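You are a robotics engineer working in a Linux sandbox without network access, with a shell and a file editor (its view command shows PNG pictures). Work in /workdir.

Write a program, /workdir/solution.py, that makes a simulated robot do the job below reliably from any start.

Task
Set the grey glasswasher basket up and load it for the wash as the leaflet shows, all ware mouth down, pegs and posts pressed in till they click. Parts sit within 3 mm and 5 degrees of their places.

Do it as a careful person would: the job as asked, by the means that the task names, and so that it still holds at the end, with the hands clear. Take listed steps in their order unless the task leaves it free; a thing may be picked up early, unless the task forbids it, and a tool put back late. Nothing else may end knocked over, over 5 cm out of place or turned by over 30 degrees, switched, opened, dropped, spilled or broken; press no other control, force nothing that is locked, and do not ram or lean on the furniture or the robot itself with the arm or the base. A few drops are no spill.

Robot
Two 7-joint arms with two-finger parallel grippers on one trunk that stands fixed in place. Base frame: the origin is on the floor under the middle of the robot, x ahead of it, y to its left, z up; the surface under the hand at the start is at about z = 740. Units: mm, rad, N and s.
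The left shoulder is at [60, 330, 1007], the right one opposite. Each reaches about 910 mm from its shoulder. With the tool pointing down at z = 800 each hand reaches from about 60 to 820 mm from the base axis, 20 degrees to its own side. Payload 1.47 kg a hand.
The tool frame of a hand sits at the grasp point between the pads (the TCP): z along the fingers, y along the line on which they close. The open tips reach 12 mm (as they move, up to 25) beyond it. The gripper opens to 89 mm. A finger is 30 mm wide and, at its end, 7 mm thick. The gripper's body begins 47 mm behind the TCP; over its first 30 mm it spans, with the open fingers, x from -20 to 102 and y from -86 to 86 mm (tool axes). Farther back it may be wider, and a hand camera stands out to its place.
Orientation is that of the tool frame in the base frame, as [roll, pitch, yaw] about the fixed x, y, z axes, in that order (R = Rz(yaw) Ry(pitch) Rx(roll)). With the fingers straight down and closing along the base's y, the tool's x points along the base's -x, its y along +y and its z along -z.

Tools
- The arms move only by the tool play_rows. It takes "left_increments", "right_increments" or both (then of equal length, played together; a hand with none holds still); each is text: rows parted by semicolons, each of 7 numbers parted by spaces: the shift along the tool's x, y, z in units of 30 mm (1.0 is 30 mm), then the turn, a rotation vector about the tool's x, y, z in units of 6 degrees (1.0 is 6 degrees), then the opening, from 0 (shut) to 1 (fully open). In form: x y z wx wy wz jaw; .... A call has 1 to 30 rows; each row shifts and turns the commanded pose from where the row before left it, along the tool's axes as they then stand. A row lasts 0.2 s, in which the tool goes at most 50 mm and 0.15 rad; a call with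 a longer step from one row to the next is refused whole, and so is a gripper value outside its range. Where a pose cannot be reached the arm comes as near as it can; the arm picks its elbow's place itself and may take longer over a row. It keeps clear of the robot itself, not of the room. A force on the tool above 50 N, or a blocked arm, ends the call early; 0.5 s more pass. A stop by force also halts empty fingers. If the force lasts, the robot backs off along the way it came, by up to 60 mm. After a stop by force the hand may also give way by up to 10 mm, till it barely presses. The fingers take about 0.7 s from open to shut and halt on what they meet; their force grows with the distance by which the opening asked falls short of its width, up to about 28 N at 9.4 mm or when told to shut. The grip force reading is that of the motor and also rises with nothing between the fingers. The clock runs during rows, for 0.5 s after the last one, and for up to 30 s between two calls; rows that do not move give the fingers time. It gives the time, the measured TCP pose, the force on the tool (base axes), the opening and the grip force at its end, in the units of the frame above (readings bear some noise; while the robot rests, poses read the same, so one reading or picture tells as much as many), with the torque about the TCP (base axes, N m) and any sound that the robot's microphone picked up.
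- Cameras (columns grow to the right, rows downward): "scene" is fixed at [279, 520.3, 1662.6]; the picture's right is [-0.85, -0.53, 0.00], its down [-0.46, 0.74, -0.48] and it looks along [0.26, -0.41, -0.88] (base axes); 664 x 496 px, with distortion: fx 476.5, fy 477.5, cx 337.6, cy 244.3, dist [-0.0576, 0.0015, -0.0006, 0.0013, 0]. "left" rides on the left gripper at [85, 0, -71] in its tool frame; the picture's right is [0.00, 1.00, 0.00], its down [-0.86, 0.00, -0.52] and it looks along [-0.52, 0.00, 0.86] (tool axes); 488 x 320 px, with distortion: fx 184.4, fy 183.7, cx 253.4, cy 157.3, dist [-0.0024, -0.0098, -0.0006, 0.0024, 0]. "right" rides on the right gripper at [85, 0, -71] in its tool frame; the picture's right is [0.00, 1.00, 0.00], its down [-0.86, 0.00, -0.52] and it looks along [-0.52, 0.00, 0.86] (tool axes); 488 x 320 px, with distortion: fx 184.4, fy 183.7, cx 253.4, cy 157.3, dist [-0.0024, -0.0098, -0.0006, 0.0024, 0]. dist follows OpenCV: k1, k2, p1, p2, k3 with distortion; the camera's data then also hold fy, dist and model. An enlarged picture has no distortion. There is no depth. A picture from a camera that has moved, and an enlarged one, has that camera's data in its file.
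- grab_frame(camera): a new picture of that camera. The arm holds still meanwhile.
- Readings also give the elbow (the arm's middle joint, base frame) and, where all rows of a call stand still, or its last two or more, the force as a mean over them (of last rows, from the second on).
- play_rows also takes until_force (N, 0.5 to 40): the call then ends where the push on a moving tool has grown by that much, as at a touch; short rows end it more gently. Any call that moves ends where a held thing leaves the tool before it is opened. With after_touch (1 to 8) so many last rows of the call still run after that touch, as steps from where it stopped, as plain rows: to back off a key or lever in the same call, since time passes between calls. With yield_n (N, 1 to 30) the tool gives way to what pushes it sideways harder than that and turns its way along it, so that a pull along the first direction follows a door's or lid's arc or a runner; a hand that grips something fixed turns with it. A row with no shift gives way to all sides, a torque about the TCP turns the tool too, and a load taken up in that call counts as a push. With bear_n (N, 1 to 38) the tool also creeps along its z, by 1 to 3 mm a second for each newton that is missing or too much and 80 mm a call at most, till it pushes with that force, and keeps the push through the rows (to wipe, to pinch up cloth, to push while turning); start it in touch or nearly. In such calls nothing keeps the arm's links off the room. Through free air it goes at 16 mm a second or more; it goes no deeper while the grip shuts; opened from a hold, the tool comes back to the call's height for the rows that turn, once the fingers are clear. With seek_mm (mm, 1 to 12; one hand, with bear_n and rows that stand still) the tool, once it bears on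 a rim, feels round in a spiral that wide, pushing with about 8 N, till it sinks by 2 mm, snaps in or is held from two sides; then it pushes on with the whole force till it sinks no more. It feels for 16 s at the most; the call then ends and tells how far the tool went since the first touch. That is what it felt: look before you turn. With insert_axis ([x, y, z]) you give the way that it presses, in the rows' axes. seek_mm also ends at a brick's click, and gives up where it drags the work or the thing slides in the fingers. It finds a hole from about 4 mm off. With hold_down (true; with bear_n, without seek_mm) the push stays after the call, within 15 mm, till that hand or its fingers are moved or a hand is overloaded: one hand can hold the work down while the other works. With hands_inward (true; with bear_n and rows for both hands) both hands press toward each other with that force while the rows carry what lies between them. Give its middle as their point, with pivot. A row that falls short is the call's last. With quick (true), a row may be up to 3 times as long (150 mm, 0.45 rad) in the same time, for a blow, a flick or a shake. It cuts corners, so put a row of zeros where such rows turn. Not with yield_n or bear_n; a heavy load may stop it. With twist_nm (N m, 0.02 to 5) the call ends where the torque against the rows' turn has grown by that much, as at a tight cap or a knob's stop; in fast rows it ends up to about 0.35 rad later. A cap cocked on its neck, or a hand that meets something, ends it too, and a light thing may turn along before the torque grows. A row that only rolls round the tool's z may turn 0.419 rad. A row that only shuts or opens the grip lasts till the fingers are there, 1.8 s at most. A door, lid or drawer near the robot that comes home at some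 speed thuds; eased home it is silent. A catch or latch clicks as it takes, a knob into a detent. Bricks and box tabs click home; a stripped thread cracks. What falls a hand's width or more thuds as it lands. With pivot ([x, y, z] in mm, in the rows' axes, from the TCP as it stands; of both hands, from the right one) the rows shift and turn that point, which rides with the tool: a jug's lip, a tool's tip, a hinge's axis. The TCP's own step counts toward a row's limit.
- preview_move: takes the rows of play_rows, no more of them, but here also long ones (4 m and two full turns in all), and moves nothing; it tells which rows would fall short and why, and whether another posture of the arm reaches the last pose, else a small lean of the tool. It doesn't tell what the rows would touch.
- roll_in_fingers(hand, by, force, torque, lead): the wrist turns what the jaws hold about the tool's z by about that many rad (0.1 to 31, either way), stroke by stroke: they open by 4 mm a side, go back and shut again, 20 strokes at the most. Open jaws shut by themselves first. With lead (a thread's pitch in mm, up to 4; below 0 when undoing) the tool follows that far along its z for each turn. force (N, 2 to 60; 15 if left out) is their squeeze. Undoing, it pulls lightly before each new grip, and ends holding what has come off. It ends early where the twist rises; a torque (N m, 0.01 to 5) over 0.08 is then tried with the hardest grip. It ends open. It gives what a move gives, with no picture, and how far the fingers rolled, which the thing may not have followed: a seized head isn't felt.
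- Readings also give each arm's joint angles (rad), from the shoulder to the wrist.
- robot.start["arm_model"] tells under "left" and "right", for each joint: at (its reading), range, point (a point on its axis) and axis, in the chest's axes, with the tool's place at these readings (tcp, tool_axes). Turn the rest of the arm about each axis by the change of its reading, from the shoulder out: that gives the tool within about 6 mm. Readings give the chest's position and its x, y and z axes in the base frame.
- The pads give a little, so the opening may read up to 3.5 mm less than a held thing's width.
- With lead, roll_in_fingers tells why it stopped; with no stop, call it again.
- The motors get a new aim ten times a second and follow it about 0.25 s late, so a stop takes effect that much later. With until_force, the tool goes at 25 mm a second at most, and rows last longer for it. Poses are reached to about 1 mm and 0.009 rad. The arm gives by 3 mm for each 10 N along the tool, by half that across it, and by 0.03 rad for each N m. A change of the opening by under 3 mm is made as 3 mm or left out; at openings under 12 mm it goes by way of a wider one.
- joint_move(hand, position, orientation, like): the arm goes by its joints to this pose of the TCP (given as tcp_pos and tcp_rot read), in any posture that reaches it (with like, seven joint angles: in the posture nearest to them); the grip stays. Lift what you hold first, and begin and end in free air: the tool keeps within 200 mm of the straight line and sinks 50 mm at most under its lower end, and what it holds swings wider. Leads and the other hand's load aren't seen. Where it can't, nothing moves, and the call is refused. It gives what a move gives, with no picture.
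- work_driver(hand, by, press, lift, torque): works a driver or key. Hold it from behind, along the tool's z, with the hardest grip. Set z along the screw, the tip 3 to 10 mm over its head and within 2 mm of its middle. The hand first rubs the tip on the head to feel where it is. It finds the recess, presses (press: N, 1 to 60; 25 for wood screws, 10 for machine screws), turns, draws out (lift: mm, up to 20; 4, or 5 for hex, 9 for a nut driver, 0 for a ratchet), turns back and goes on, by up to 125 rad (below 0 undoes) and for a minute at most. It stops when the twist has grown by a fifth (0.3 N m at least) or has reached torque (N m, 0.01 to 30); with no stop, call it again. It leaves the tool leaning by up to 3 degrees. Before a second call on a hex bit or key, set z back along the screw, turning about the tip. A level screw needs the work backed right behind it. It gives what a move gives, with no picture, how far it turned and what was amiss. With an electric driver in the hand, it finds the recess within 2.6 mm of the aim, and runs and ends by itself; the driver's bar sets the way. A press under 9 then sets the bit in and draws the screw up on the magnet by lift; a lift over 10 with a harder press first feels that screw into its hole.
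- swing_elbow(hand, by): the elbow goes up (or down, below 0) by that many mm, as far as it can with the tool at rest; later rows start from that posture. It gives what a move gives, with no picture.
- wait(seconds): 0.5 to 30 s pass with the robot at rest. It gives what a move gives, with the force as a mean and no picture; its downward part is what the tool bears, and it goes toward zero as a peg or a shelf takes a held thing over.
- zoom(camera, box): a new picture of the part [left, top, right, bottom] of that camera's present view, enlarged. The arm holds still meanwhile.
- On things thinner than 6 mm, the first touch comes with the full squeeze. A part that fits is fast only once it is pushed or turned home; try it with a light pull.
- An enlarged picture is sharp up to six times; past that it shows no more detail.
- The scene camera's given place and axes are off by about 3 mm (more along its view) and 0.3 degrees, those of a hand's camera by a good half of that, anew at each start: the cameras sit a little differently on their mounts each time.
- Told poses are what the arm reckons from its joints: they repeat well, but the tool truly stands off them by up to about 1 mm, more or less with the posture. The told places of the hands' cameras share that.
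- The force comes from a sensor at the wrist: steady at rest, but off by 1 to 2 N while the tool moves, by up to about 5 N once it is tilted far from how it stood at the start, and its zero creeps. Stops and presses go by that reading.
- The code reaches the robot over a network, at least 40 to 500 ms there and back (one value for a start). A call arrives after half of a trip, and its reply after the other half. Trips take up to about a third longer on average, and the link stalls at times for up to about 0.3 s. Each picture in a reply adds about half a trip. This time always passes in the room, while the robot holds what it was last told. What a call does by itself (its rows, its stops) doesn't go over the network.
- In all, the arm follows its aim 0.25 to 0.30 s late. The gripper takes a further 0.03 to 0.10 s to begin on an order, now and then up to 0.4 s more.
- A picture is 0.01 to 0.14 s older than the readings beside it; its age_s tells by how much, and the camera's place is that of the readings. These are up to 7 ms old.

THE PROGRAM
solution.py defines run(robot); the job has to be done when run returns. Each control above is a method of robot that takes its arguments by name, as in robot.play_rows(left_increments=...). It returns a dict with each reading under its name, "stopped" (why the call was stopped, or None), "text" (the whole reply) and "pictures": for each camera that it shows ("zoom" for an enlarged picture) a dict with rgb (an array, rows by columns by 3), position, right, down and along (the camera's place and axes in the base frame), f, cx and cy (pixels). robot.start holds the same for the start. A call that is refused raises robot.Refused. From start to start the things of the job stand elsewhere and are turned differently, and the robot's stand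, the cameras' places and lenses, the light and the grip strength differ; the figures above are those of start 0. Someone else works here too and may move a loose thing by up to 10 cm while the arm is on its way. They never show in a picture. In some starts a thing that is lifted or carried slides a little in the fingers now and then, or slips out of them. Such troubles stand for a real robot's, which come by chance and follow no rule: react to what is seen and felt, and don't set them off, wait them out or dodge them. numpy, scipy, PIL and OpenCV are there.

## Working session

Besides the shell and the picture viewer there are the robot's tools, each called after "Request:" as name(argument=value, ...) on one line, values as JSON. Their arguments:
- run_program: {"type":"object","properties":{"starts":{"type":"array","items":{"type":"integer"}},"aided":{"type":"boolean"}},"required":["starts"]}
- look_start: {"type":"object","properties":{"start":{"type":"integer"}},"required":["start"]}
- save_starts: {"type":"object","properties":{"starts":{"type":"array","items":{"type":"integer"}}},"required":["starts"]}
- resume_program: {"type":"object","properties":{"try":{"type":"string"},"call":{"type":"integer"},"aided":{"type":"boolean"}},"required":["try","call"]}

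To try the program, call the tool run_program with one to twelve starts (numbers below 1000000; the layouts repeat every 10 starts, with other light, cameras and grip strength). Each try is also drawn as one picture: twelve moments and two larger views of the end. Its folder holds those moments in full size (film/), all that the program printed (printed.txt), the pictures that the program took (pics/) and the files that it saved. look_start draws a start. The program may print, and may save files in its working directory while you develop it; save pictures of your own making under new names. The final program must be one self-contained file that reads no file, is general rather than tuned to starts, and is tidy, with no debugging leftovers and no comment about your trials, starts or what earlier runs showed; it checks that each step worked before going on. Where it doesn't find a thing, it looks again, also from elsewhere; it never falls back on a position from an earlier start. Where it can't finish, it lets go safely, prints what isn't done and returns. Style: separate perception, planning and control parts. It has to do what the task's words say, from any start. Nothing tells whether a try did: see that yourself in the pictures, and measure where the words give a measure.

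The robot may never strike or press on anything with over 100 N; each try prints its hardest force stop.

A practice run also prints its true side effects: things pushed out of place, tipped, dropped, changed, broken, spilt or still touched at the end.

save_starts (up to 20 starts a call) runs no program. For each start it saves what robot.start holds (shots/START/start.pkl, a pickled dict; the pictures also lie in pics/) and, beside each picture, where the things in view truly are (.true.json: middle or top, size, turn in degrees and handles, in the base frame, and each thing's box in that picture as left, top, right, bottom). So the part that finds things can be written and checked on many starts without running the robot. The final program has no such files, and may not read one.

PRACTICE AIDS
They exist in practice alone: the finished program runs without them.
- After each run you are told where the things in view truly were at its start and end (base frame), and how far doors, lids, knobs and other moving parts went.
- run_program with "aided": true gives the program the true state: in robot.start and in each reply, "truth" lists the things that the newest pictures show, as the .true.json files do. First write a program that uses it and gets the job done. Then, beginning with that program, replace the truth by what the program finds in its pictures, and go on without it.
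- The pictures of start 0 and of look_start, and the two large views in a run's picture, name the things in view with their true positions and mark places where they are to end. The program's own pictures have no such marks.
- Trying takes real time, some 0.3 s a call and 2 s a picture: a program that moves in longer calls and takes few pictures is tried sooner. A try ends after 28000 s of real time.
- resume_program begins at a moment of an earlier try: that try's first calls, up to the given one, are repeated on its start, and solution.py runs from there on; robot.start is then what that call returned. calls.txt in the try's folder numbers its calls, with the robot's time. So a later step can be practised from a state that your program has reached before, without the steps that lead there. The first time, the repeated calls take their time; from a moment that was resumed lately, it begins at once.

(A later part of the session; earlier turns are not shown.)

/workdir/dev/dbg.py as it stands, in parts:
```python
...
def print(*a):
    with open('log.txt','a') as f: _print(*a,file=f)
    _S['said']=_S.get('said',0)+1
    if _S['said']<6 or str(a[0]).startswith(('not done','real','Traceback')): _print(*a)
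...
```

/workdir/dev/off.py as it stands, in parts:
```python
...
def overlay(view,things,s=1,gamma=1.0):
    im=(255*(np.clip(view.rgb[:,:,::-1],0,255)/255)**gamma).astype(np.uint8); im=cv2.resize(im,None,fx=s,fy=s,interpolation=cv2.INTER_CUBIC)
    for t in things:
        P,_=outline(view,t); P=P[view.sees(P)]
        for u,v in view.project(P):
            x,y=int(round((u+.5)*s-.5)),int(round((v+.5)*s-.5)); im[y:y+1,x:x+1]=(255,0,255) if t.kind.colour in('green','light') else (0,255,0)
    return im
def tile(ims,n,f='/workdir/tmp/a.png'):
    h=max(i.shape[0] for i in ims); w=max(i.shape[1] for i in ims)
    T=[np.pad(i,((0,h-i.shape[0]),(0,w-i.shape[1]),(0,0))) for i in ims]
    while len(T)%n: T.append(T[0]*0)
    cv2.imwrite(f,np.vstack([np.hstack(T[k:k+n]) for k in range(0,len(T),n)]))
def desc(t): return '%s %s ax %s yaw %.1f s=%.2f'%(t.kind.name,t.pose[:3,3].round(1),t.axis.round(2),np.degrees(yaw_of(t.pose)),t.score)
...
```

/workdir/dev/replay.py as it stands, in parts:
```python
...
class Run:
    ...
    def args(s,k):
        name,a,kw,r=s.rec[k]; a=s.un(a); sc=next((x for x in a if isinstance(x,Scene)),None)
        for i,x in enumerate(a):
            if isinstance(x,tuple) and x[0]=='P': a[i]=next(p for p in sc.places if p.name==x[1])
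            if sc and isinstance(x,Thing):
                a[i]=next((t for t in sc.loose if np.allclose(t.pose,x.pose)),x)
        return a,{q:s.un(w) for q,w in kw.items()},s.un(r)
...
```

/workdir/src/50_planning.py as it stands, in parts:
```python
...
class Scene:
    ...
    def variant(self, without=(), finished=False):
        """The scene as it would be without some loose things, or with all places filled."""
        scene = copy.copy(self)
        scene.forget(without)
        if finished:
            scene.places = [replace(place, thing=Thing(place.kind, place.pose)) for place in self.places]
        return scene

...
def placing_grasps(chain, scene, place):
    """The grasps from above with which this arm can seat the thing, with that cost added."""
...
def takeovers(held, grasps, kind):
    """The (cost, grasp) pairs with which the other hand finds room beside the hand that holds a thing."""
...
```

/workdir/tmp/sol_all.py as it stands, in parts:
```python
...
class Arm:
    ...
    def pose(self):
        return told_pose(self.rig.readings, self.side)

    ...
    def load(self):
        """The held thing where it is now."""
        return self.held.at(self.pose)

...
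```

```bash
cd /workdir/runs/025_start46 && sed -n 1,58p log.txt | cut -c1-420; sed -n 160,240p log.txt | cut -c1-300
```

```text
[    3 #1]  change_posture  right -> None  (2s)
[    7 #2]  change_posture  left -> None  (2s)
[    7 #2]  > find_basket
[   11 #4]   measure_mount r0 -> [ 1.91 -0.08 -0.79]  
[   11 #5]   fit r1 [v2] -> <basket [504.2  50.3 790.3] ax[0. 0. 1.] yaw0.2 s0.90>  
[   11 #5]   fit r2 [v2] -> <basket [504.2  50.3 790.4] ax[ 0. -0.  1.] yaw0.2 s0.89>  
[   11 #5]   > check_basket
[   16 #7]    measure_mount r3 -> [-0.53  0.06 -0.12]  
[   18 #10]    measure_mount r4 -> [-0.05 -0.13 -0.37]  
[   18 #11]    fit r5 [v4 v6] -> <basket [503.8  50.4 789.9] ax[ 0. -0.  1.] yaw0.2 s0.91>  
[   18 #11]    fit r6 [v4 v6] -> <basket [503.8  50.4 789.9] ax[ 0. -0.  1.] yaw0.2 s0.91>  
[   18 #11]  > survey [red beaker green glass amber glass]
[   22 #13]   measure_mount r7 -> [ 0.13  0.06 -0.54]  
[   25 #16]   measure_mount r8 -> [-0.25 -0.07 -0.08]  
[   31 #21]   find_round r9 red beaker [v8 v10 v11 v12] [[0. 0. 1.]] -> [<red beaker [379.9 319.6 744.2] ax[ 0. -0.  1.] yaw7.9 s0.88> <red beaker [579.  243.7 742.7] ax[-0. -0.  1.] yaw8.5 s0.85> <red beaker [476.1 402.9 743.5] ax[-0. -0.  1.] yaw-1.6 s0.66>]  
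[   31 #21]   find_round r10 green glass [v8 v10 v11 v12] [[0. 0. 1.]] -> [<green glass [480.4 241.6 744. ] ax[0. 0. 1.] yaw-14.1 s0.89> <green glass [576.6 324.4 743.1] ax[-0.  0.  1.] yaw-10.7 s0.89> <green glass [377.7 399.6 743.4] ax[ 0. -0.  1.] yaw-17.4 s0.80>]  
[   31 #21]   find_round r11 amber glass [v8 v10 v11 v12] [[0. 0. 1.]] -> [<amber glass [574.5 404.5 742.6] ax[-0. -0.  1.] yaw6.4 s0.91> <amber glass [381.2 238.6 742.7] ax[0. 0. 1.] yaw2.5 s0.86> <amber glass [478.3 322.3 743.5] ax[-0. -0.  1.] yaw-9.7 s0.69>]  
[   31 #21]   support r12 [v8 v10 v11 v12] -> 0.88  
[   31 #21]   support r13 [v8 v10 v11 v12] -> 0.87  
[   31 #21]   support r14 [v8 v10 v11 v12] -> 0.74  
[   31 #21]   support r15 [v8 v10 v11 v12] -> 0.89  
[   31 #21]   support r16 [v8 v10 v11 v12] -> 0.89  
[   31 #21]   support r17 [v8 v10 v11 v12] -> 0.80  
[   31 #21]   support r18 [v8 v10 v11 v12] -> 0.91  
[   31 #21]   support r19 [v8 v10 v11 v12] -> 0.86  
[   31 #21]   support r20 [v8 v10 v11 v12] -> 0.84  
[   31 #21]  > survey [long divider cross divider red peg green peg orange peg post]
[   43 #26]   measure_mount r21 -> [-0.52  0.96  0.8 ]  
[   47 #29]   measure_mount r22 -> [ 0.04 -0.73  0.43]  
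[   51 #32]   measure_mount r23 -> [-0.25 -0.15  0.24]  
[   54 #35]   measure_mount r24 -> [-0.34  0.   -0.15]  
[   62 #39]   find_leaflet r25 [v13 v15 v17 v19 v21 v22] [-399.62  400.38] -> [.]  
[   62 #39]   find_canisters r26 [v13 v15 v17 v19 v21 v22] [-629.62 -409.62] -> [. .]  
[   62 #39]   find_dividers r27 long divider [v13 v15 v17 v19 v21 v22] [-509.62  185.38] -> [<long divider [ 486.3 -232.   793.7] ax[0. 0. 1.] yaw90.0 s0.89> <long divider [ 536.6 -231.9  793.1] ax[ 0. -0.  1.] yaw90.1 s0.87>]  (15s)
[   62 #39]   find_dividers r28 cross divider [v13 v15 v17 v19 v21 v22] [-509.62  185.38] -> [<cross divider [ 584.7 -232.2  794.5] ax[-0.01 -0.    1.  ] yaw89.9 s0.76> <cross divider [ 635.  -232.1  796.2] ax[0. 0. 1.] yaw90.2 s0.71>]  (13s)
[   62 #39]   holder_under r29 [v13 v15 v17 v19 v21 v22] -> <holder [ 485.7 -232.2  747.9] ax[ 0. -0.  1.] yaw0.1 s0.59>  
[   62 #39]   find_round r30 red peg [v13 v15 v17 v19 v21 v22] [-509.62  185.38] 8 -> [<red peg [ 357.3 -329.7  757.3] ax[ 0.41  0.91 -0.04] yaw-24.1 s0.97> <red peg [ 356.3 -452.1  756.8] ax[-0.05 -0.85 -0.53] yaw-0.4 s0.89>]  (17s)
[   62 #39]   refit_spigot r31 [v13 v15 v17 v19 v21 v22] -> <red peg [ 356.2 -450.7  757.3] ax[-0.01 -0.9  -0.44] yaw0.9 s0.84>  
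[   62 #39]   find_round r32 green peg [v13 v15 v17 v19 v21 v22] [-509.62  185.38] 8 -> [<green peg [333.2 -72.8 748.7] ax[0.91 0.41 0.07] yaw-61.2 s0.92>]  (8s)
[   62 #39]   find_round r33 orange peg [v13 v15 v17 v19 v21 v22] [-509.62  185.38] 8 -> [<orange peg [344.7 -34.2 750.7] ax[-0.06 -0.98  0.2 ] yaw-3.3 s0.99>]  (9s)
[   62 #39]   find_round r34 post [v13 v15 v17 v19 v21 v22] [-509.62  185.38] -> [<post [ 293.5 -313.   747.5] ax[ 0.61 -0.79  0.03] yaw37.5 s0.87> <post [ 329.2 -403.1  748. ] ax[0.54 0.84 0.03] yaw-32.6 s0.87> <post [ 301.8 -219.5  748.4] ax[0.97 0.14 0.2 ] yaw-103.4 s0.76> <post [ 543.  -260.7  756. ] ax[ 0.01  1.   -0.03] yaw-0.3 s0.72> <post [ 594.4 -270.3  752.7] ax[ 0.07 -0.99  0.13] yaw4.2 s0.71> <post [621.4
[   62 #39]   refit_spigot r35 [v13 v15 v17 v19 v21 v22] -> <post [ 293.7 -313.   747.7] ax[ 0.6  -0.8   0.02] yaw37.2 s0.87>  (2s)
[   62 #39]   refit_spigot r36 [v13 v15 v17 v19 v21 v22] -> <post [ 329.2 -403.1  748. ] ax[0.54 0.84 0.02] yaw-32.6 s0.86>  (3s)
[   62 #39]   refit_spigot r37 [v13 v15 v17 v19 v21 v22] -> <post [ 301.8 -219.5  748.4] ax[0.97 0.14 0.21] yaw-110.9 s0.76>  (2s)
[   62 #39]   refit_spigot r38 [v13 v15 v17 v19 v21 v22] -> <post [ 543.1 -260.8  756.3] ax[ 0.01  1.   -0.03] yaw0.5 s0.72>  (2s)
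[   62 #39]   refit_spigot r39 [v13 v15 v17 v19 v21 v22] -> <post [ 593.8 -270.5  749.7] ax[ 0.08 -0.98  0.2 ] yaw4.6 s0.67>  (2s)
[   62 #39]   refit_spigot r40 [v13 v15 v17 v19 v21 v22] -> <post [622.2 165.7 756.4] ax[-0.12 -0.99  0.05] yaw-7.3 s0.66>  (2s)
[   62 #39]   refit_spigot r41 [v13 v15 v17 v19 v21 v22] -> <post [ 543.7 -149.   754.1] ax[-0.03 -1.    0.08] yaw0.9 s0.66>  (2s)
[   62 #39]   refit_spigot r42 [v13 v15 v17 v19 v21 v22] -> <post [403.8 -77.  789.1] ax[0.98 0.1  0.19] yaw-62.4 s0.64>  
[   62 #39]   refit_spigot r43 [v13 v15 v17 v19 v21 v22] -> <post [623.  -59.7 764.3] ax[-0.07  0.99  0.09] yaw4.0 s0.68>  
[   62 #39]   refit_spigot r44 [v13 v15 v17 v19 v21 v22] -> <post [ 494.5 -329.3  751.1] ax[-0.05  0.99  0.14] yaw1.5 s0.59>  (2s)
[   62 #39]   refit_spigot r45 [v13 v15 v17 v19 v21 v22] -> <post [ 596.4 -175.4  747.3] ax[ 0.05 -0.98  0.21] yaw4.6 s0.53>  
[   62 #39]   refit_spigot r46 [v13 v15 v17 v19 v21 v22] -> <post [289.  -29.9 751.5] ax[ 0.14 -0.76  0.63] yaw9.1 s0.51>  
[   62 #39]   refit_spigot r47 [v13 v15 v17 v19 v21 v22] -> <post [332.1 150.3 751.3] ax[ 0.65 -0.67 -0.36] yaw38.2 s0.53>  
[   62 #39]   support r48 [v13 v15 v17 v19 v21 v22] -> 0.97  
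[   62 #39]   support r49 [v13 v15 v17 v19 v21 v22] -> 0.88  
[   62 #39]   support r50 [v13 v15 v17 v19 v21 v22] -> 0.82  
[   62 #39]   support r51 [v13 v15 v17 v19 v21 v22] -> 0.75  
[  354 #166]     ~ play_rows stopped in row 28 (right hand): the force on the tool changed by as much as was asked; the commanded pose now lies on the row's line, as far along as the tool got
[  354 #166]   feel  right [ -0.    -0.   -55.39] 5 -> 53.60 of 55.4 f5 F=[0.5 0.1 0.2] q=[ 0.33  0.56  0.36  1.83 -0.26  0.81  0.83] (7s)
[  357 #170]   register r122 -> True  
[  357 #170]   register r123 -> True  
[  357 #170]   fit r124 [v62 v63] -> <cross divider [504.5  13.  793.9] ax[ 0. -0.  1.] yaw0.1 s0.91>  
[  357 #170]   measure  right cross divider [v62 v63] -> None ERR [ 0.46 -0.41  0.01] 0.5mm 0.3deg s0.91 clicks 0 
[  362 #172]  > inspect <red peg [ 357.3 -329.7  757.3] ax[ 0.41  0.91 -0.04] yaw-24.1 s0.97>
[  377 #177]   fit r125 [v64 v65] -> <holder [ 484.7 -233.1  747.9] ax[0. 0. 1.] yaw0.1 s0.94>  
[  377 #177]   find_round r126 red peg [v64 v65] [-379.69 -259.69] 8 -> [<red peg [ 355.6 -330.5  756.7] ax[ 0.42  0.91 -0.04] yaw-24.9 s0.99>]  (2s)
[  377 #177]   find_round r127 green peg [v64 v65] [-379.69 -259.69] 8 -> []  
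[  377 #177]   find_round r128 orange peg [v64 v65] [-379.69 -259.69] 8 -> []  
[  377 #177]   find_round r129 post [v64 v65] [-379.69 -259.69] -> [<post [ 327.7 -402.9  750.4] ax[ 0.56  0.83 -0.06] yaw-33.6 s0.91> <post [ 293.9 -312.7  751. ] ax[ 0.6  -0.8   0.01] yaw37.1 s0.79> <post [ 252.5 -296.   786.3] ax[ 0.99 -0.16 -0.01] yaw80.8 s0.43>]  (16s)
[  377 #177]   refit_spigot r130 [v64 v65] -> <post [ 293.8 -312.7  751. ] ax[ 0.6 -0.8  0. ] yaw36.7 s0.85>  
[  377 #177]   fit r131 [v64 v65] -> <red peg [ 355.5 -330.4  756.7] ax[ 0.42  0.9  -0.04] yaw-25.1 s0.99>  
[  377 #177]   refit_spigot r132 [v64 v65] -> <red peg [ 355.4 -330.4  756.7] ax[ 0.43  0.9  -0.04] yaw-25.6 s1.00>  
[  377 #177]   laid_flat r133 [v64 v65] -> <red peg [ 355.6 -330.5  756.9] ax[ 0.42  0.91 -0.  ] yaw-24.8 s1.00>  
[  377 #177]  plan_pick r134 red peg -> [7.21 <G p[ -0. -24.  19.] z[ 0.    0.87 -0.5 ] w18.0/31.0 c0.21>]  (89s)
[  377 #177]  plan_pick r135 red peg -> [6.95 <G p[ -0.  -22.   12.7] z[ 0.    0.97 -0.26] w18.0/31.0 c0.00>]  (104s)
[  377 #177]  > pick <red peg [ 355.6 -330.5  756.9] ax[ 0.42  0.91 -0.  ] yaw-24.8 s1.00> [v64 v65] <G p[ -0.  -22.   12.7] z[ 0.    0.97 -0.26] w18.0/31.0 c0.00> left
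[  419 #181]   fit r136 [v64 v65 v66] -> <red peg [ 355.5 -330.5  757.3] ax[ 0.42  0.91 -0.02] yaw-24.8 s0.98>  
[  419 #181]   support r137 [v66] -> 0.95  
[  425 #183]   feel  left [ -3.97  -7.25 -28.84] 4 -> 29.61 of 30.0 f4 F=[-0.2 -0.3 -0.1] q=[ 0.85  1.01  0.36  1.16 -0.09  0.86  2.22] (2s)
[  426 #184]   take  left -> True w=17.9 F=[-0.3 -0.2 -0.3] (3s)
[  428 #185]   feel  left [ 0.  0. 24.] 4 -> 23.90 of 24.0 f20 F=[-0.3 -0.1 -0.5] q=[ 0.85  0.98  0.37  1.15 -0.08  0.9   2.22] 
[  428 #185]  plan_place r138 red peg -> [inf None]  
[  428 #185]  plan_handover r139 red peg -> None  (7s)
[  428 #185]  > lay_down left
[  428 #185]   plan_lay_down r140 -> <T [343.5 140.5 771.1] z[-0.26 -0.   -0.97] x[ 0.96  0.09 -0.26]>  (3s)
[  440 #190]     ~ play_rows stopped in row 2 (left hand): the force on the tool changed by as much as was asked; the commanded pose now lies on the row's line, as far along as the tool got
[  442 #191]     ~ play_rows stopped in row 3 (left hand): the force on the tool changed by as much as was asked; the commanded pose now lies on the row's line, as far along as the tool got
[  442 #191]   feel  left [ -0.  -0. -27.] 3 -> 0.60 of 27.0 f3 F=[-0.6 -0.3 -0.5] q=[0.09 0.07 0.43 2.51 0.14 0.8  0.5 ] (2s)
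[  445 #193]  > inspect <red peg [330.  139.2 770.2] ax[1.   0.09 0.  ] yaw-84.9 s1.00>
[  454 #198]   find_round r141 red peg [v67 v68] [ 80.16 200.16] 8 -> [<red peg [376.3 132.2 749.2] ax[-0.81  0.58  0.01] yaw54.0 s0.98>]  (3s)
[  454 #198]   find_round r142 green peg [v67 v68] [ 80.16 200.16] 8 -> []  
[  454 #198]   find_round r143 orange peg [v67 v68] [ 80.16 200.16] 8 -> []  
[  454 #198]   find_round r144 post [v67 v68] [ 80.16 200.16] -> [<post [330.3 147.7 740.4] ax[ 0.68 -0.7   0.23] yaw40.5 s0.65> <post [286.7  80.2 790.4] ax[-0.78 -0.6  -0.17] yaw-48.4 s0.53> <post [284.8 106.9 792.6] ax[-0.81 -0.43 -0.39] yaw-48.7 s0.50> <post [249.7 113.6 773.9] ax[0.91 0.31 0.29
[  454 #198]   refit_spigot r145 [v67 v68] -> <post [330.2 147.6 740.2] ax[ 0.68 -0.7   0.23] yaw40.3 s0.66>  
[  454 #198]   refit_spigot r146 [v67 v68] -> <post [283.8  78.2 788. ] ax[-0.76 -0.63 -0.15] yaw-46.2 s0.52>  
[  454 #198]   refit_spigot r147 [v67 v68] -> <post [284.8 107.  792.7] ax[-0.81 -0.43 -0.39] yaw-47.2 s0.54>  
[  454 #198]   fit r148 [v67 v68] -> <red peg [332.  143.6 767.1] ax[ 1.    0.09 -0.01] yaw-84.7 s0.03>  
[  454 #198]   refit_spigot r149 [v67 v68] -> <red peg [346.5 142.2 765.7] ax[-1.   -0.03  0.04] yaw-88.4 s0.00>  
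[  454 #198]   laid_flat r150 [v67 v68] -> <red peg [346.5 142.2 765.7] ax[-1.   -0.03  0.04] yaw-88.4 s0.00>  
[  454 #198]  > look_round <red peg [330.  139.2 770.2] ax[1.   0.09 0.  ] yaw-84.9 s1.00>
[  472 #204]   find_round r151 red peg [v69 v70 v71] [  5.16 275.16] 8 -> [<red peg [376.6 132.2 749.8] ax[-0.81  0.58  0.03] yaw53.1 s0.91>]  (3s)
[  472 #204]   find_round r152 red peg [v69 v70 v71] [  5.16 275.16] 8 -> [<red peg [375.8 134.4 743.1] ax[-0.71  0.4   0.58] yaw22.9 s0.85>]  (3s)
[  472 #204]  > inspect <red peg [376.6 132.2 749.8] ax[-0.81  0.58  0.03] yaw53.1 s0.91>
[  481 #208]   find_round r153 red peg [v72 v73] [ 78.58 198.58] 8 -> [<red peg [376.6 131.4 749. ] ax[-0.81  0.59  0.01] yaw53.9 s0.96>]  (4s)
[  481 #208]   find_round r154 green peg [v72 v73] [ 78.58 198.58] 8 -> []  
[  481 #208]   find_round r155 orange peg [v72 v73] [ 78.58 198.58] 8 -> []  
[  481 #208]   find_round r156 post [v72 v73] [ 78.58 198.58] -> [<post [329.5 147.9 750.4] ax[ 0.69 -0.72  0.01] yaw43.7 s0.91> <post [404.6 193.3 760. ] ax[ 0.07 -0.15  0.99] yaw-4.1 s0.50> <post [272.9 153.2 768.5] ax[0.68 0.63 0.38] yaw-39.4 s0.47>]  (22s)
[  481 #208]   fit r157 [v72 v73] -> <red peg [376.5 131.4 748.8] ax[-0.81  0.59  0.02] yaw53.2 s0.94>  
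[  481 #208]   refit_spigot r158 [v72 v73] -> <red peg [376.5 131.4 748.6] ax[-0.81  0.59  0.02] yaw53.4 s0.95>  
[  481 #208]   laid_flat r159 [v72 v73] -> <red peg [376.6 131.3 748.9] ax[-0.81  0.59  0.  ] yaw54.1 s0.95>  
[  481 #208]  plan_pick r160 red peg -> [inf None]  (32s)
[  481 #208]  plan_pick r161 red peg -> [inf None]  (33s)
[  481 #208]  plan_pick r162 red peg -> [8.62 <G p[ -0.  -23.   21.2] z[ 0.    0.97 -0.26] w18.0/24.0 c0.71>]  (38s)
[  481 #208]  plan_pick r163 red peg -> [8.54 <G p[ -0.  -20.2  15.5] z[0. 1. 0.] w18.0/24.0 c0.86>]  (26s)
[  481 #208]  > inspect <post [329.5 147.9 750.4] ax[ 0.69 -0.72  0.01] yaw43.7 s0.91>
[  522 #212]   find_round r164 red peg [v74 v75] [ 67.72 187.72] 8 -> [<red peg [376.7 132.3 750.5] ax[-0.81  0.58 -0.01] yaw54.1 s0.97>]  
[  522 #212]   find_round r165 green peg [v74 v75] [ 67.72 187.72] 8 -> []  
[  522 #212]   find_round r166 orange peg [v74 v75] [ 67.72 187.72] 8 -> []  
[  522 #212]   find_round r167 post [v74 v75] [ 67.72 187.72] -> [<post [329.9 148.9 752. ] ax[ 0.69 -0.73  0.01] yaw43.1 s0.80>]  (2s)
[  522 #212]   refit_spigot r168 [v74 v75] -> <post [329.9 148.8 752.2] ax[ 0.69 -0.73 -0.  ] yaw43.4 s0.79>  
[  522 #212]   fit r169 [v74 v75] -> <post [329.7 148.7 750.9] ax[ 0.69 -0.72  0.04] yaw43.3 s0.79>  
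[  522 #212]   refit_spigot r170 [v74 v75] -> <post [329.8 148.6 751.1] ax[ 0.69 -0.72  0.03] yaw43.4 s0.79>  
[  522 #212]   laid_flat r171 [v74 v75] -> <post [330.  148.7 751. ] ax[ 0.68 -0.73 -0.  ] yaw42.8 s0.78>  
[  522 #212]  plan_pick r172 far left post -> [2.00 <G p[-6.8 18.8 -6.5] z[ 0.33 -0.91  0.26] w22.0/35.0 c0.16>]  (4s)
[  522 #212]  plan_pick r173 far left post -> [2.56 <G p[-11.   19.    4.7] z[ 0.48 -0.84 -0.26] w22.0/35.0 c0.16>]  (11s)
[  522 #212]  > pick <post [329.9 148.9 752. ] ax[ 0.69 -0.73  0.01] yaw43.1 s0.80> [v74 v75] <G p[-6.8 18.8 -6.5] z[ 0.33 -0.91  0.26] w22.0/35.0 c0.16> right
[  545 #216]   fit r174 [v74 v75 v76] -> <post [330.4 149.4 751.5] ax[ 0.68 -0.73  0.01] yaw42.8 s0.84>  
[  545 #216]   support r175 [v76] -> 0.93  
[  553 #220]   feel  right [  4.8   -6.36 -28.92] 4 -> 30.41 of 30.0 f4 F=[ 0.3 -0.4  0.5] q=[ 0.51  0.82  0.8   1.7  -0.87  1.16  2.49] (2s)
[  554 #221]   take  right -> True w=21.4 F=[ 0.1 -0.6  0.5] (5s)
[  556 #222]   feel  right [ 0.  0. 24.] 4 -> 24.50 of 24.0 f20 F=[ 0.3 -0.3  0.3] q=[ 0.5   0.77  0.82  1.7  -0.83  1.19  2.47] (2s)
[  556 #222]  > lay_down right
[  556 #222]   plan_lay_down r176 -> <T [ 596.9 -218.5  778.9] z[ 0.16 -0.21 -0.97] x[ 0.66 -0.7   0.26]>  
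[  568 #227]     ~ play_rows stopped in row 11 (right hand): the force on the tool changed by as much as was asked; the commanded pose now lies on the row's line, as far along as the tool got
[  570 #228]     ~ play_rows stopped in row 2 (right hand): the force on the tool changed by as much as was asked; the commanded pose now lies on the row's line, as far along as the tool got
[  570 #228]   feel  right [ -0.  -0. -27.] 3 -> 19.30 of 27.0 f3 F=[ 0.2 -1.1  1.1] q=[-0.36  0.61  0.69  1.96 -0.92  0.81  1.73] (4s)
[  573 #230]  > inspect <red peg [ 356.3 -452.1  756.8] ax[-0.05 -0.85 -0.53] yaw-0.4 s0.89>
[  585 #235]   find_round r177 red peg [v77 v78] [-521.42 -401.42] 8 -> [<red peg [ 355.6 -452.2  754.3] ax[ 0.02 -0.   -1.  ] yaw-1.1 s0.58>]  
```

```bash
cd /workdir/dev && cat why.py | head -40; cat > /tmp/a1.py <<'E'
from replay import *
r=Run('025_start46'); a,kw,res=r.args(134); ch,och,sc,th,pl=a
for s in sc.fixtures: print('fix',s.pose[:3,3],s.half,s.pose[:3,:3].round(2).tolist())
for t in sc.loose: print(desc(t))
for c in (ch,och):
    print(len(placing_grasps(c,sc,pl)))
    s2=sc.variant(); s2.fixtures=[]; print('nofix',len(placing_grasps(c,s2,pl)))
    s2=sc.variant(sc.loose); print('noloose',len(placing_grasps(c,s2,pl)))
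E
PYTHONPATH=.:$PYTHONPATH python /tmp/a1.py
```

```text
import sys,re,collections
for run in sys.argv[2:]:
    L=[re.sub(' +',' ',l.rstrip()) for l in open('/workdir/runs/%s/log.txt'%run) if not re.search('register|support|measure_mount|stops so far: \d+$',l)]
    seen=collections.Counter(); print('==',run)
    for i,l in enumerate(L):
        if not l.startswith('[') and re.search(sys.argv[1],l):
            seen[l]+=1
            if seen[l]==1:
                j=max(k for k in range(i) if '] > ' in L[k] or k==0)
                print(L[j][:150]); print('   ',L[i-1][:230]); print('   ',l)
fix [837.78 175.39 878.51] [ 31.5 304.  155. ] [[0.95, 0.07, 0.31], [-0.07, 1.0, -0.02], [-0.31, 0.0, 0.95]]
fix [ 604.83 -646.62  793.9 ] [ 42. 224.  54.] [[1.0, 0.0, 0.0], [0.0, 1.0, 0.0], [0.0, 0.0, 1.0]]
fix [ 862.33 -670.62  889.9 ] [142.5 200.  150. ] [[1.0, 0.0, 0.0], [0.0, 1.0, 0.0], [0.0, 0.0, 1.0]]
red beaker [379.9 319.6 744.2] ax [ 0. -0.  1.] yaw 7.9 s=0.88
red beaker [579.  243.7 742.7] ax [-0. -0.  1.] yaw 8.5 s=0.87
red beaker [476.1 402.9 743.5] ax [-0. -0.  1.] yaw -1.6 s=0.74
green glass [480.4 241.6 744. ] ax [0. 0. 1.] yaw -14.1 s=0.89
green glass [576.6 324.4 743.1] ax [-0.  0.  1.] yaw -10.7 s=0.89
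green glass [377.7 399.6 743.4] ax [ 0. -0.  1.] yaw -17.4 s=0.80
amber glass [574.5 404.5 742.6] ax [-0. -0.  1.] yaw 6.4 s=0.91
amber glass [381.2 238.6 742.7] ax [0. 0. 1.] yaw 2.5 s=0.86
amber glass [478.3 322.3 743.5] ax [-0. -0.  1.] yaw -9.7 s=0.84
red peg [ 356.3 -452.1  756.8] ax [-0.05 -0.85 -0.53] yaw -0.4 s=0.89
green peg [333.2 -72.8 748.7] ax [0.91 0.42 0.07] yaw -61.2 s=0.92
orange peg [344.7 -34.2 750.7] ax [-0.06 -0.98  0.2 ] yaw -3.3 s=0.99
post [ 301.8 -219.5  748.4] ax [0.97 0.14 0.2 ] yaw -103.4 s=0.76
post [ 543.  -260.7  756. ] ax [ 0.01  1.   -0.03] yaw -0.3 s=0.67
post [ 543.7 -149.   754.1] ax [-0.03 -1.    0.08] yaw 0.9 s=0.57
post [ 494.5 -329.3  751.1] ax [-0.05  0.99  0.14] yaw 1.5 s=0.52
post [ 594.4 -270.3  752.7] ax [ 0.06 -0.99  0.13] yaw 4.2 s=0.46
post [289.  -29.9 751.5] ax [ 0.14 -0.76  0.63] yaw 9.1 s=0.39
post [ 596.4 -175.4  747.3] ax [ 0.05 -0.98  0.21] yaw 4.6 s=0.37
post [794.2 207.8 791.3] ax [-0.43 -0.9  -0.06] yaw -25.4 s=0.36
post [ 281.9 -207.4  748.2] ax [-0.22 -0.16  0.96] yaw -3.1 s=0.24
post [ 327.7 -402.9  750.4] ax [ 0.56  0.83 -0.06] yaw -33.6 s=0.91
post [ 293.8 -312.7  751. ] ax [ 0.6 -0.8  0. ] yaw 36.7 s=0.78
red peg [ 355.6 -330.5  756.9] ax [ 0.42  0.91 -0.  ] yaw -24.8 s=1.00
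16
nofix 16
noloose 16
16
nofix 16
noloose 18
```

```bash
cd /workdir/dev && cat > /tmp/a1.py <<'E'
from replay import *
r=Run('025_start46'); a,kw,res=r.args(135); ch,och,sc,th,pl=a
for p in sc.places:
    if p.thing: print(p.name,desc(p.thing))
for c in (ch,och):
    for g in placing_grasps(c,sc,pl): print(g.tool[:3,3],g.tool[:3,2],g.width,g.play,round(g.cost,2))
g=res[1]
print(sorted(round(c,2) for c,_ in takeovers(g,placing_grasps(och,sc,pl),th.kind))[:10])
a,kw,res=r.args(139); gi,ta,sc,pl,held=a
print(held.tool,held.width,held.opening)
print(sorted(round(c,2) for c,_ in takeovers(held,placing_grasps(ta,sc,pl),th.kind))[:10])
E
PYTHONPATH=.:$PYTHONPATH python /tmp/a1.py; cd ..; diff -r src_023 src | head -230
```

```text
far long divider long divider [35.3  0.8  4.2] ax [0.01 0.   1.  ] yaw 89.7 s=0.88
near long divider long divider [-34.8   0.1   4.3] ax [-0.01 -0.    1.  ] yaw 89.9 s=0.94
left cross divider cross divider [-0.2 37.   4. ] ax [ 0.   -0.01  1.  ] yaw -0.2 s=0.90
right cross divider cross divider [  0.5 -37.4   4. ] ax [ 0. -0.  1.] yaw -0.2 s=0.91
[ 0.   0.  30.1] [ 0. -0. -1.] 18.0 12 0.0
[ 6.85  0.   29.21] [-0.21 -0.   -0.98] 18.0 12 0.19
[-6.85  0.   29.21] [ 0.21 -0.   -0.98] 18.0 12 0.23
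[13.18  0.   26.61] [-0.41 -0.   -0.91] 18.0 12 0.67
[-13.18   0.    26.61] [ 0.41 -0.   -0.91] 18.0 12 0.79
[ 0.   0.  34.1] [ 0. -0. -1.] 18.0 12 0.4
[ 6.85  0.   33.21] [-0.21 -0.   -0.98] 18.0 12 0.49
[-6.85  0.   33.21] [ 0.21 -0.   -0.98] 18.0 12 0.57
[ 0.   0.  30.1] [ 0. -0. -1.] 18.0 7 0.5
[ 6.85  0.   29.21] [-0.21 -0.   -0.98] 18.0 7 0.69
[-6.85  0.   29.21] [ 0.21 -0.   -0.98] 18.0 7 0.73
[13.18  0.   30.61] [-0.41 -0.   -0.91] 18.0 12 0.85
[-13.18   0.    30.61] [ 0.41 -0.   -0.91] 18.0 12 0.97
[13.18  0.   26.61] [-0.41 -0.   -0.91] 18.0 7 1.17
[-13.18   0.    26.61] [ 0.41 -0.   -0.91] 18.0 7 1.29
[ 0.   0.  34.1] [ 0. -0. -1.] 18.0 7 0.9
[ 6.85  0.   29.21] [-0.21 -0.   -0.98] 18.0 12 1.18
[-6.85  0.   29.21] [ 0.21 -0.   -0.98] 18.0 12 0.64
[-13.18   0.    26.61] [ 0.41 -0.   -0.91] 18.0 12 1.97
[ 6.85  0.   33.21] [-0.21 -0.   -0.98] 18.0 12 0.78
[-6.85  0.   33.21] [ 0.21 -0.   -0.98] 18.0 12 0.51
[ 6.85  0.   29.21] [-0.21 -0.   -0.98] 18.0 7 1.68
[-6.85  0.   29.21] [ 0.21 -0.   -0.98] 18.0 7 1.14
[13.18  0.   30.61] [-0.41 -0.   -0.91] 18.0 12 1.43
[-13.18   0.    30.61] [ 0.41 -0.   -0.91] 18.0 12 1.16
[-13.18   0.    26.61] [ 0.41 -0.   -0.91] 18.0 7 2.47
[ 6.85  0.   33.21] [-0.21 -0.   -0.98] 18.0 7 1.28
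[-6.85  0.   33.21] [ 0.21 -0.   -0.98] 18.0 7 1.01
[18.56  0.   26.54] [-0.59 -0.   -0.81] 18.0 12 2.87
[-18.56   0.    26.54] [ 0.59 -0.   -0.81] 18.0 12 2.88
[13.18  0.   30.61] [-0.41 -0.   -0.91] 18.0 7 1.93
[-13.18   0.    30.61] [ 0.41 -0.   -0.91] 18.0 7 1.66
[]
[[  0.01   1.    -0.    -0.32]
 [  0.26   0.     0.97 -22.16]
 [  0.97  -0.01  -0.26  12.89]
 [  0.     0.     0.     1.  ]] 19.4 31.4
[]
diff -r src_023/30_perception.py src/30_perception.py
284a285,291
> def fit_on_floor(thing, views, reaches, blockers):
>     """Fit ware that should stand flat; it may be held up by something, but it can't have sunk in."""
>     flat, raised = (fit(thing, views, freedom, reaches=reaches, blockers=blockers)
>                     for freedom in ((5, 5, 0.3, 0.001, 0.001, 0.1), (5, 5, 5, 0.05, 0.05, 0.1)))
>     return raised if raised.score > flat.score + CLEARLY and raised.pose[2, 3] > thing.pose[2, 3] + 3 else flat
> 
> 
572c579
<         if seen.mean() > 0.3:
---
>         if seen.sum() > 0.3 * len(seen):
diff -r src_023/50_planning.py src/50_planning.py
4a5,7
> MOST_LEEWAY = 2.9       # just under the task's 3 mm
> 
> 
14a18
>     leeway: float = 2.0     # how far off the thing may seem and still be left as it is
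29c33
<         return distance < min(2.0 + 0.3 * self.tries, 2.9) and angle < 4 * DEG
---
>         return distance < self.leeway and angle < 4 * DEG
429c433,436
<     """The thing's pose for passing it between the hands, and the taker's grasp; None if there is no way."""
---
>     """The thing's pose for passing it between the hands, and the taker's grasp; None if there is no way.
> 
>     The best spot is on the parts' side of the basket, well in from the table's edge.
>     """
432a440
>     best_spot = scene.basket.pose[:3, 3] + (20, -220, -BASKET_HEIGHT)
434c442
<     for x, y, height in lattice((440, 520), (-120, 0, 120), (150, 210)):
---
>     for x, y, height in lattice((0, -75, -150), (0, 100, 220, 340), (150, 210)):
437c445
<             level = make_pose((x, y, scene.table + height), axes_along(axis, Z))
---
>             level = make_pose(best_spot + (x, y, height), axes_along(axis, Z))
441c449
<                     cost = height / 300 + abs(y + towards * 120) / 400 + abs(heading - 100 * DEG) / 3
---
>                     cost = height / 300 - x / 250 + y / 400 + abs(heading - 100 * DEG) / 3
diff -r src_023/60_control.py src/60_control.py
16a17,20
> class Lost(Trouble):
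>     """A thing is not to be found anywhere on the table."""
> 
> 
diff -r src_023/65_skills.py src/65_skills.py
273c273
<         raise Trouble(f"no {kind.name} is to be found")
---
>         raise Lost(f"no {kind.name} is to be found")
463c463
<         views = self.scout.close_views(place.thing.at(scene.basket.pose).corners, 22, 230, place)
---
>         views = self.scout.close_views(place.thing.at(scene.basket.pose).corners, 45, 230, place, count=3)
468c468
<         place.thing, place.tries = None, place.tries + 1
---
>         place.thing, place.tries, place.leeway = None, place.tries + 1, min(place.leeway + 0.3, MOST_LEEWAY)
503,504c503
<             seen = steady_fit(standing, views, (5, 5, 0.3, 0.001, 0.001, 0.1), (5, 5, 5, 0.05, 0.05, 0.1),
<                               reaches=reaches, blockers=blockers)
---
>             seen = fit_on_floor(standing, views, reaches, blockers)
diff -r src_023/70_job.py src/70_job.py
20c20
<         for _ in range(tries):
---
>         while tries > 0:
32a33
>             tries -= 8 if isinstance(trouble, Lost) else 1
122,124c123,129
<     def work(self):
<         """Go through the places in their order; tells whether all of them got done."""
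<         first_ware = next(place for place in self.scene.places if place.kind in WARE)
---
>     def fill(self, kinds):
>         """Go through the places of these kinds in their order; tells whether all of them got done."""
>         return all(self.persist(place.name, lambda: self.advance(place), lambda: place.done)
>                    for place in self.scene.places if place.kind in kinds)
> 
>     def check_ware(self, leeway):
>         """Set right any ware that is off by more than the leeway; tells whether all of it now sits well."""
126,131c131,142
<             if place is first_ware and not place.thing:
<                 for post in self.hemmed_in_posts():
<                     self.persist("making room", lambda: self.shift(post), tries=3)
<             if not self.persist(place.name, lambda: self.advance(place), lambda: place.done):
<                 return False
<         return True
---
>             place.leeway = max(place.leeway, leeway)
>         self.persist("looking over the ware", self.review, tries=3)
>         return self.fill(WARE)
> 
>     def work(self):
>         """Take the leaflet's steps, each only once the one before is done."""
>         if not self.fill(DIVIDERS + PEGS):
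>             return
>         for post in self.hemmed_in_posts():
>             self.persist("making room", lambda: self.shift(post), tries=3)
>         if self.fill(WARE) and self.check_ware(2.2) and self.fill([POST]):
>             self.check_ware(MOST_LEEWAY)
141,142c152
<         if self.persist("looking over the table", self.get_ready, tries=3) and self.work():
<             self.persist("last look", self.review, tries=3)
---
>         if self.persist("looking over the table", self.get_ready, tries=3):
```

```bash
cd /workdir/dev && cat > /tmp/a1.py <<'E'
from replay import *
r=Run('025_start45')
T=pickle.load(open(r.root+'truth.pkl','rb'))
for c,n,t in T:
    if n in (27,28,29,30,34,35,36,37,38,39):
        for x in (t if isinstance(t,list) else t['things']):
            s=str(x)
            if 'long' in s or 'basket' in s[:60]: print(c,n,s[:330])
ims=[]
for k,ns in ((74,(36,37)),(78,(38,39))):
    a,kw,res=r.args(k)
    for v in a[2]: ims.append(overlay(v,[res],1))
tile(ims,2); print(ims[0].shape)
E
PYTHONPATH=.:$PYTHONPATH python /tmp/a1.py
```

```text
Traceback (most recent call last):
  File "/tmp/a1.py", line 3, in <module>
    T=pickle.load(open(r.root+'truth.pkl','rb'))
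                  ~~~~^^^^^^^^^^^^^^^^^^^^^^^^^
FileNotFoundError: [Errno 2] No such file or directory: '/workdir/runs/025_start45/truth.pkl'
```

```bash
cd /workdir/dev && ls ../runs/025_start45 | head -20; cat > /tmp/a1.py <<'E'
from replay import *
r=Run('025_start45')
ims=[]
for k in (71,74,78):
    a,kw,res=r.args(k)
    for v in a[2]: ims.append(overlay(v,[res],1))
tile(ims,2); print(ims[0].shape)
E
PYTHONPATH=.:$PYTHONPATH python /tmp/a1.py
```

```text
calls.txt
film
film.png
log.txt
pics
printed.txt
rec.pkl
solution.py
start.pkl
states.pkl
v
(321, 488, 3)
```

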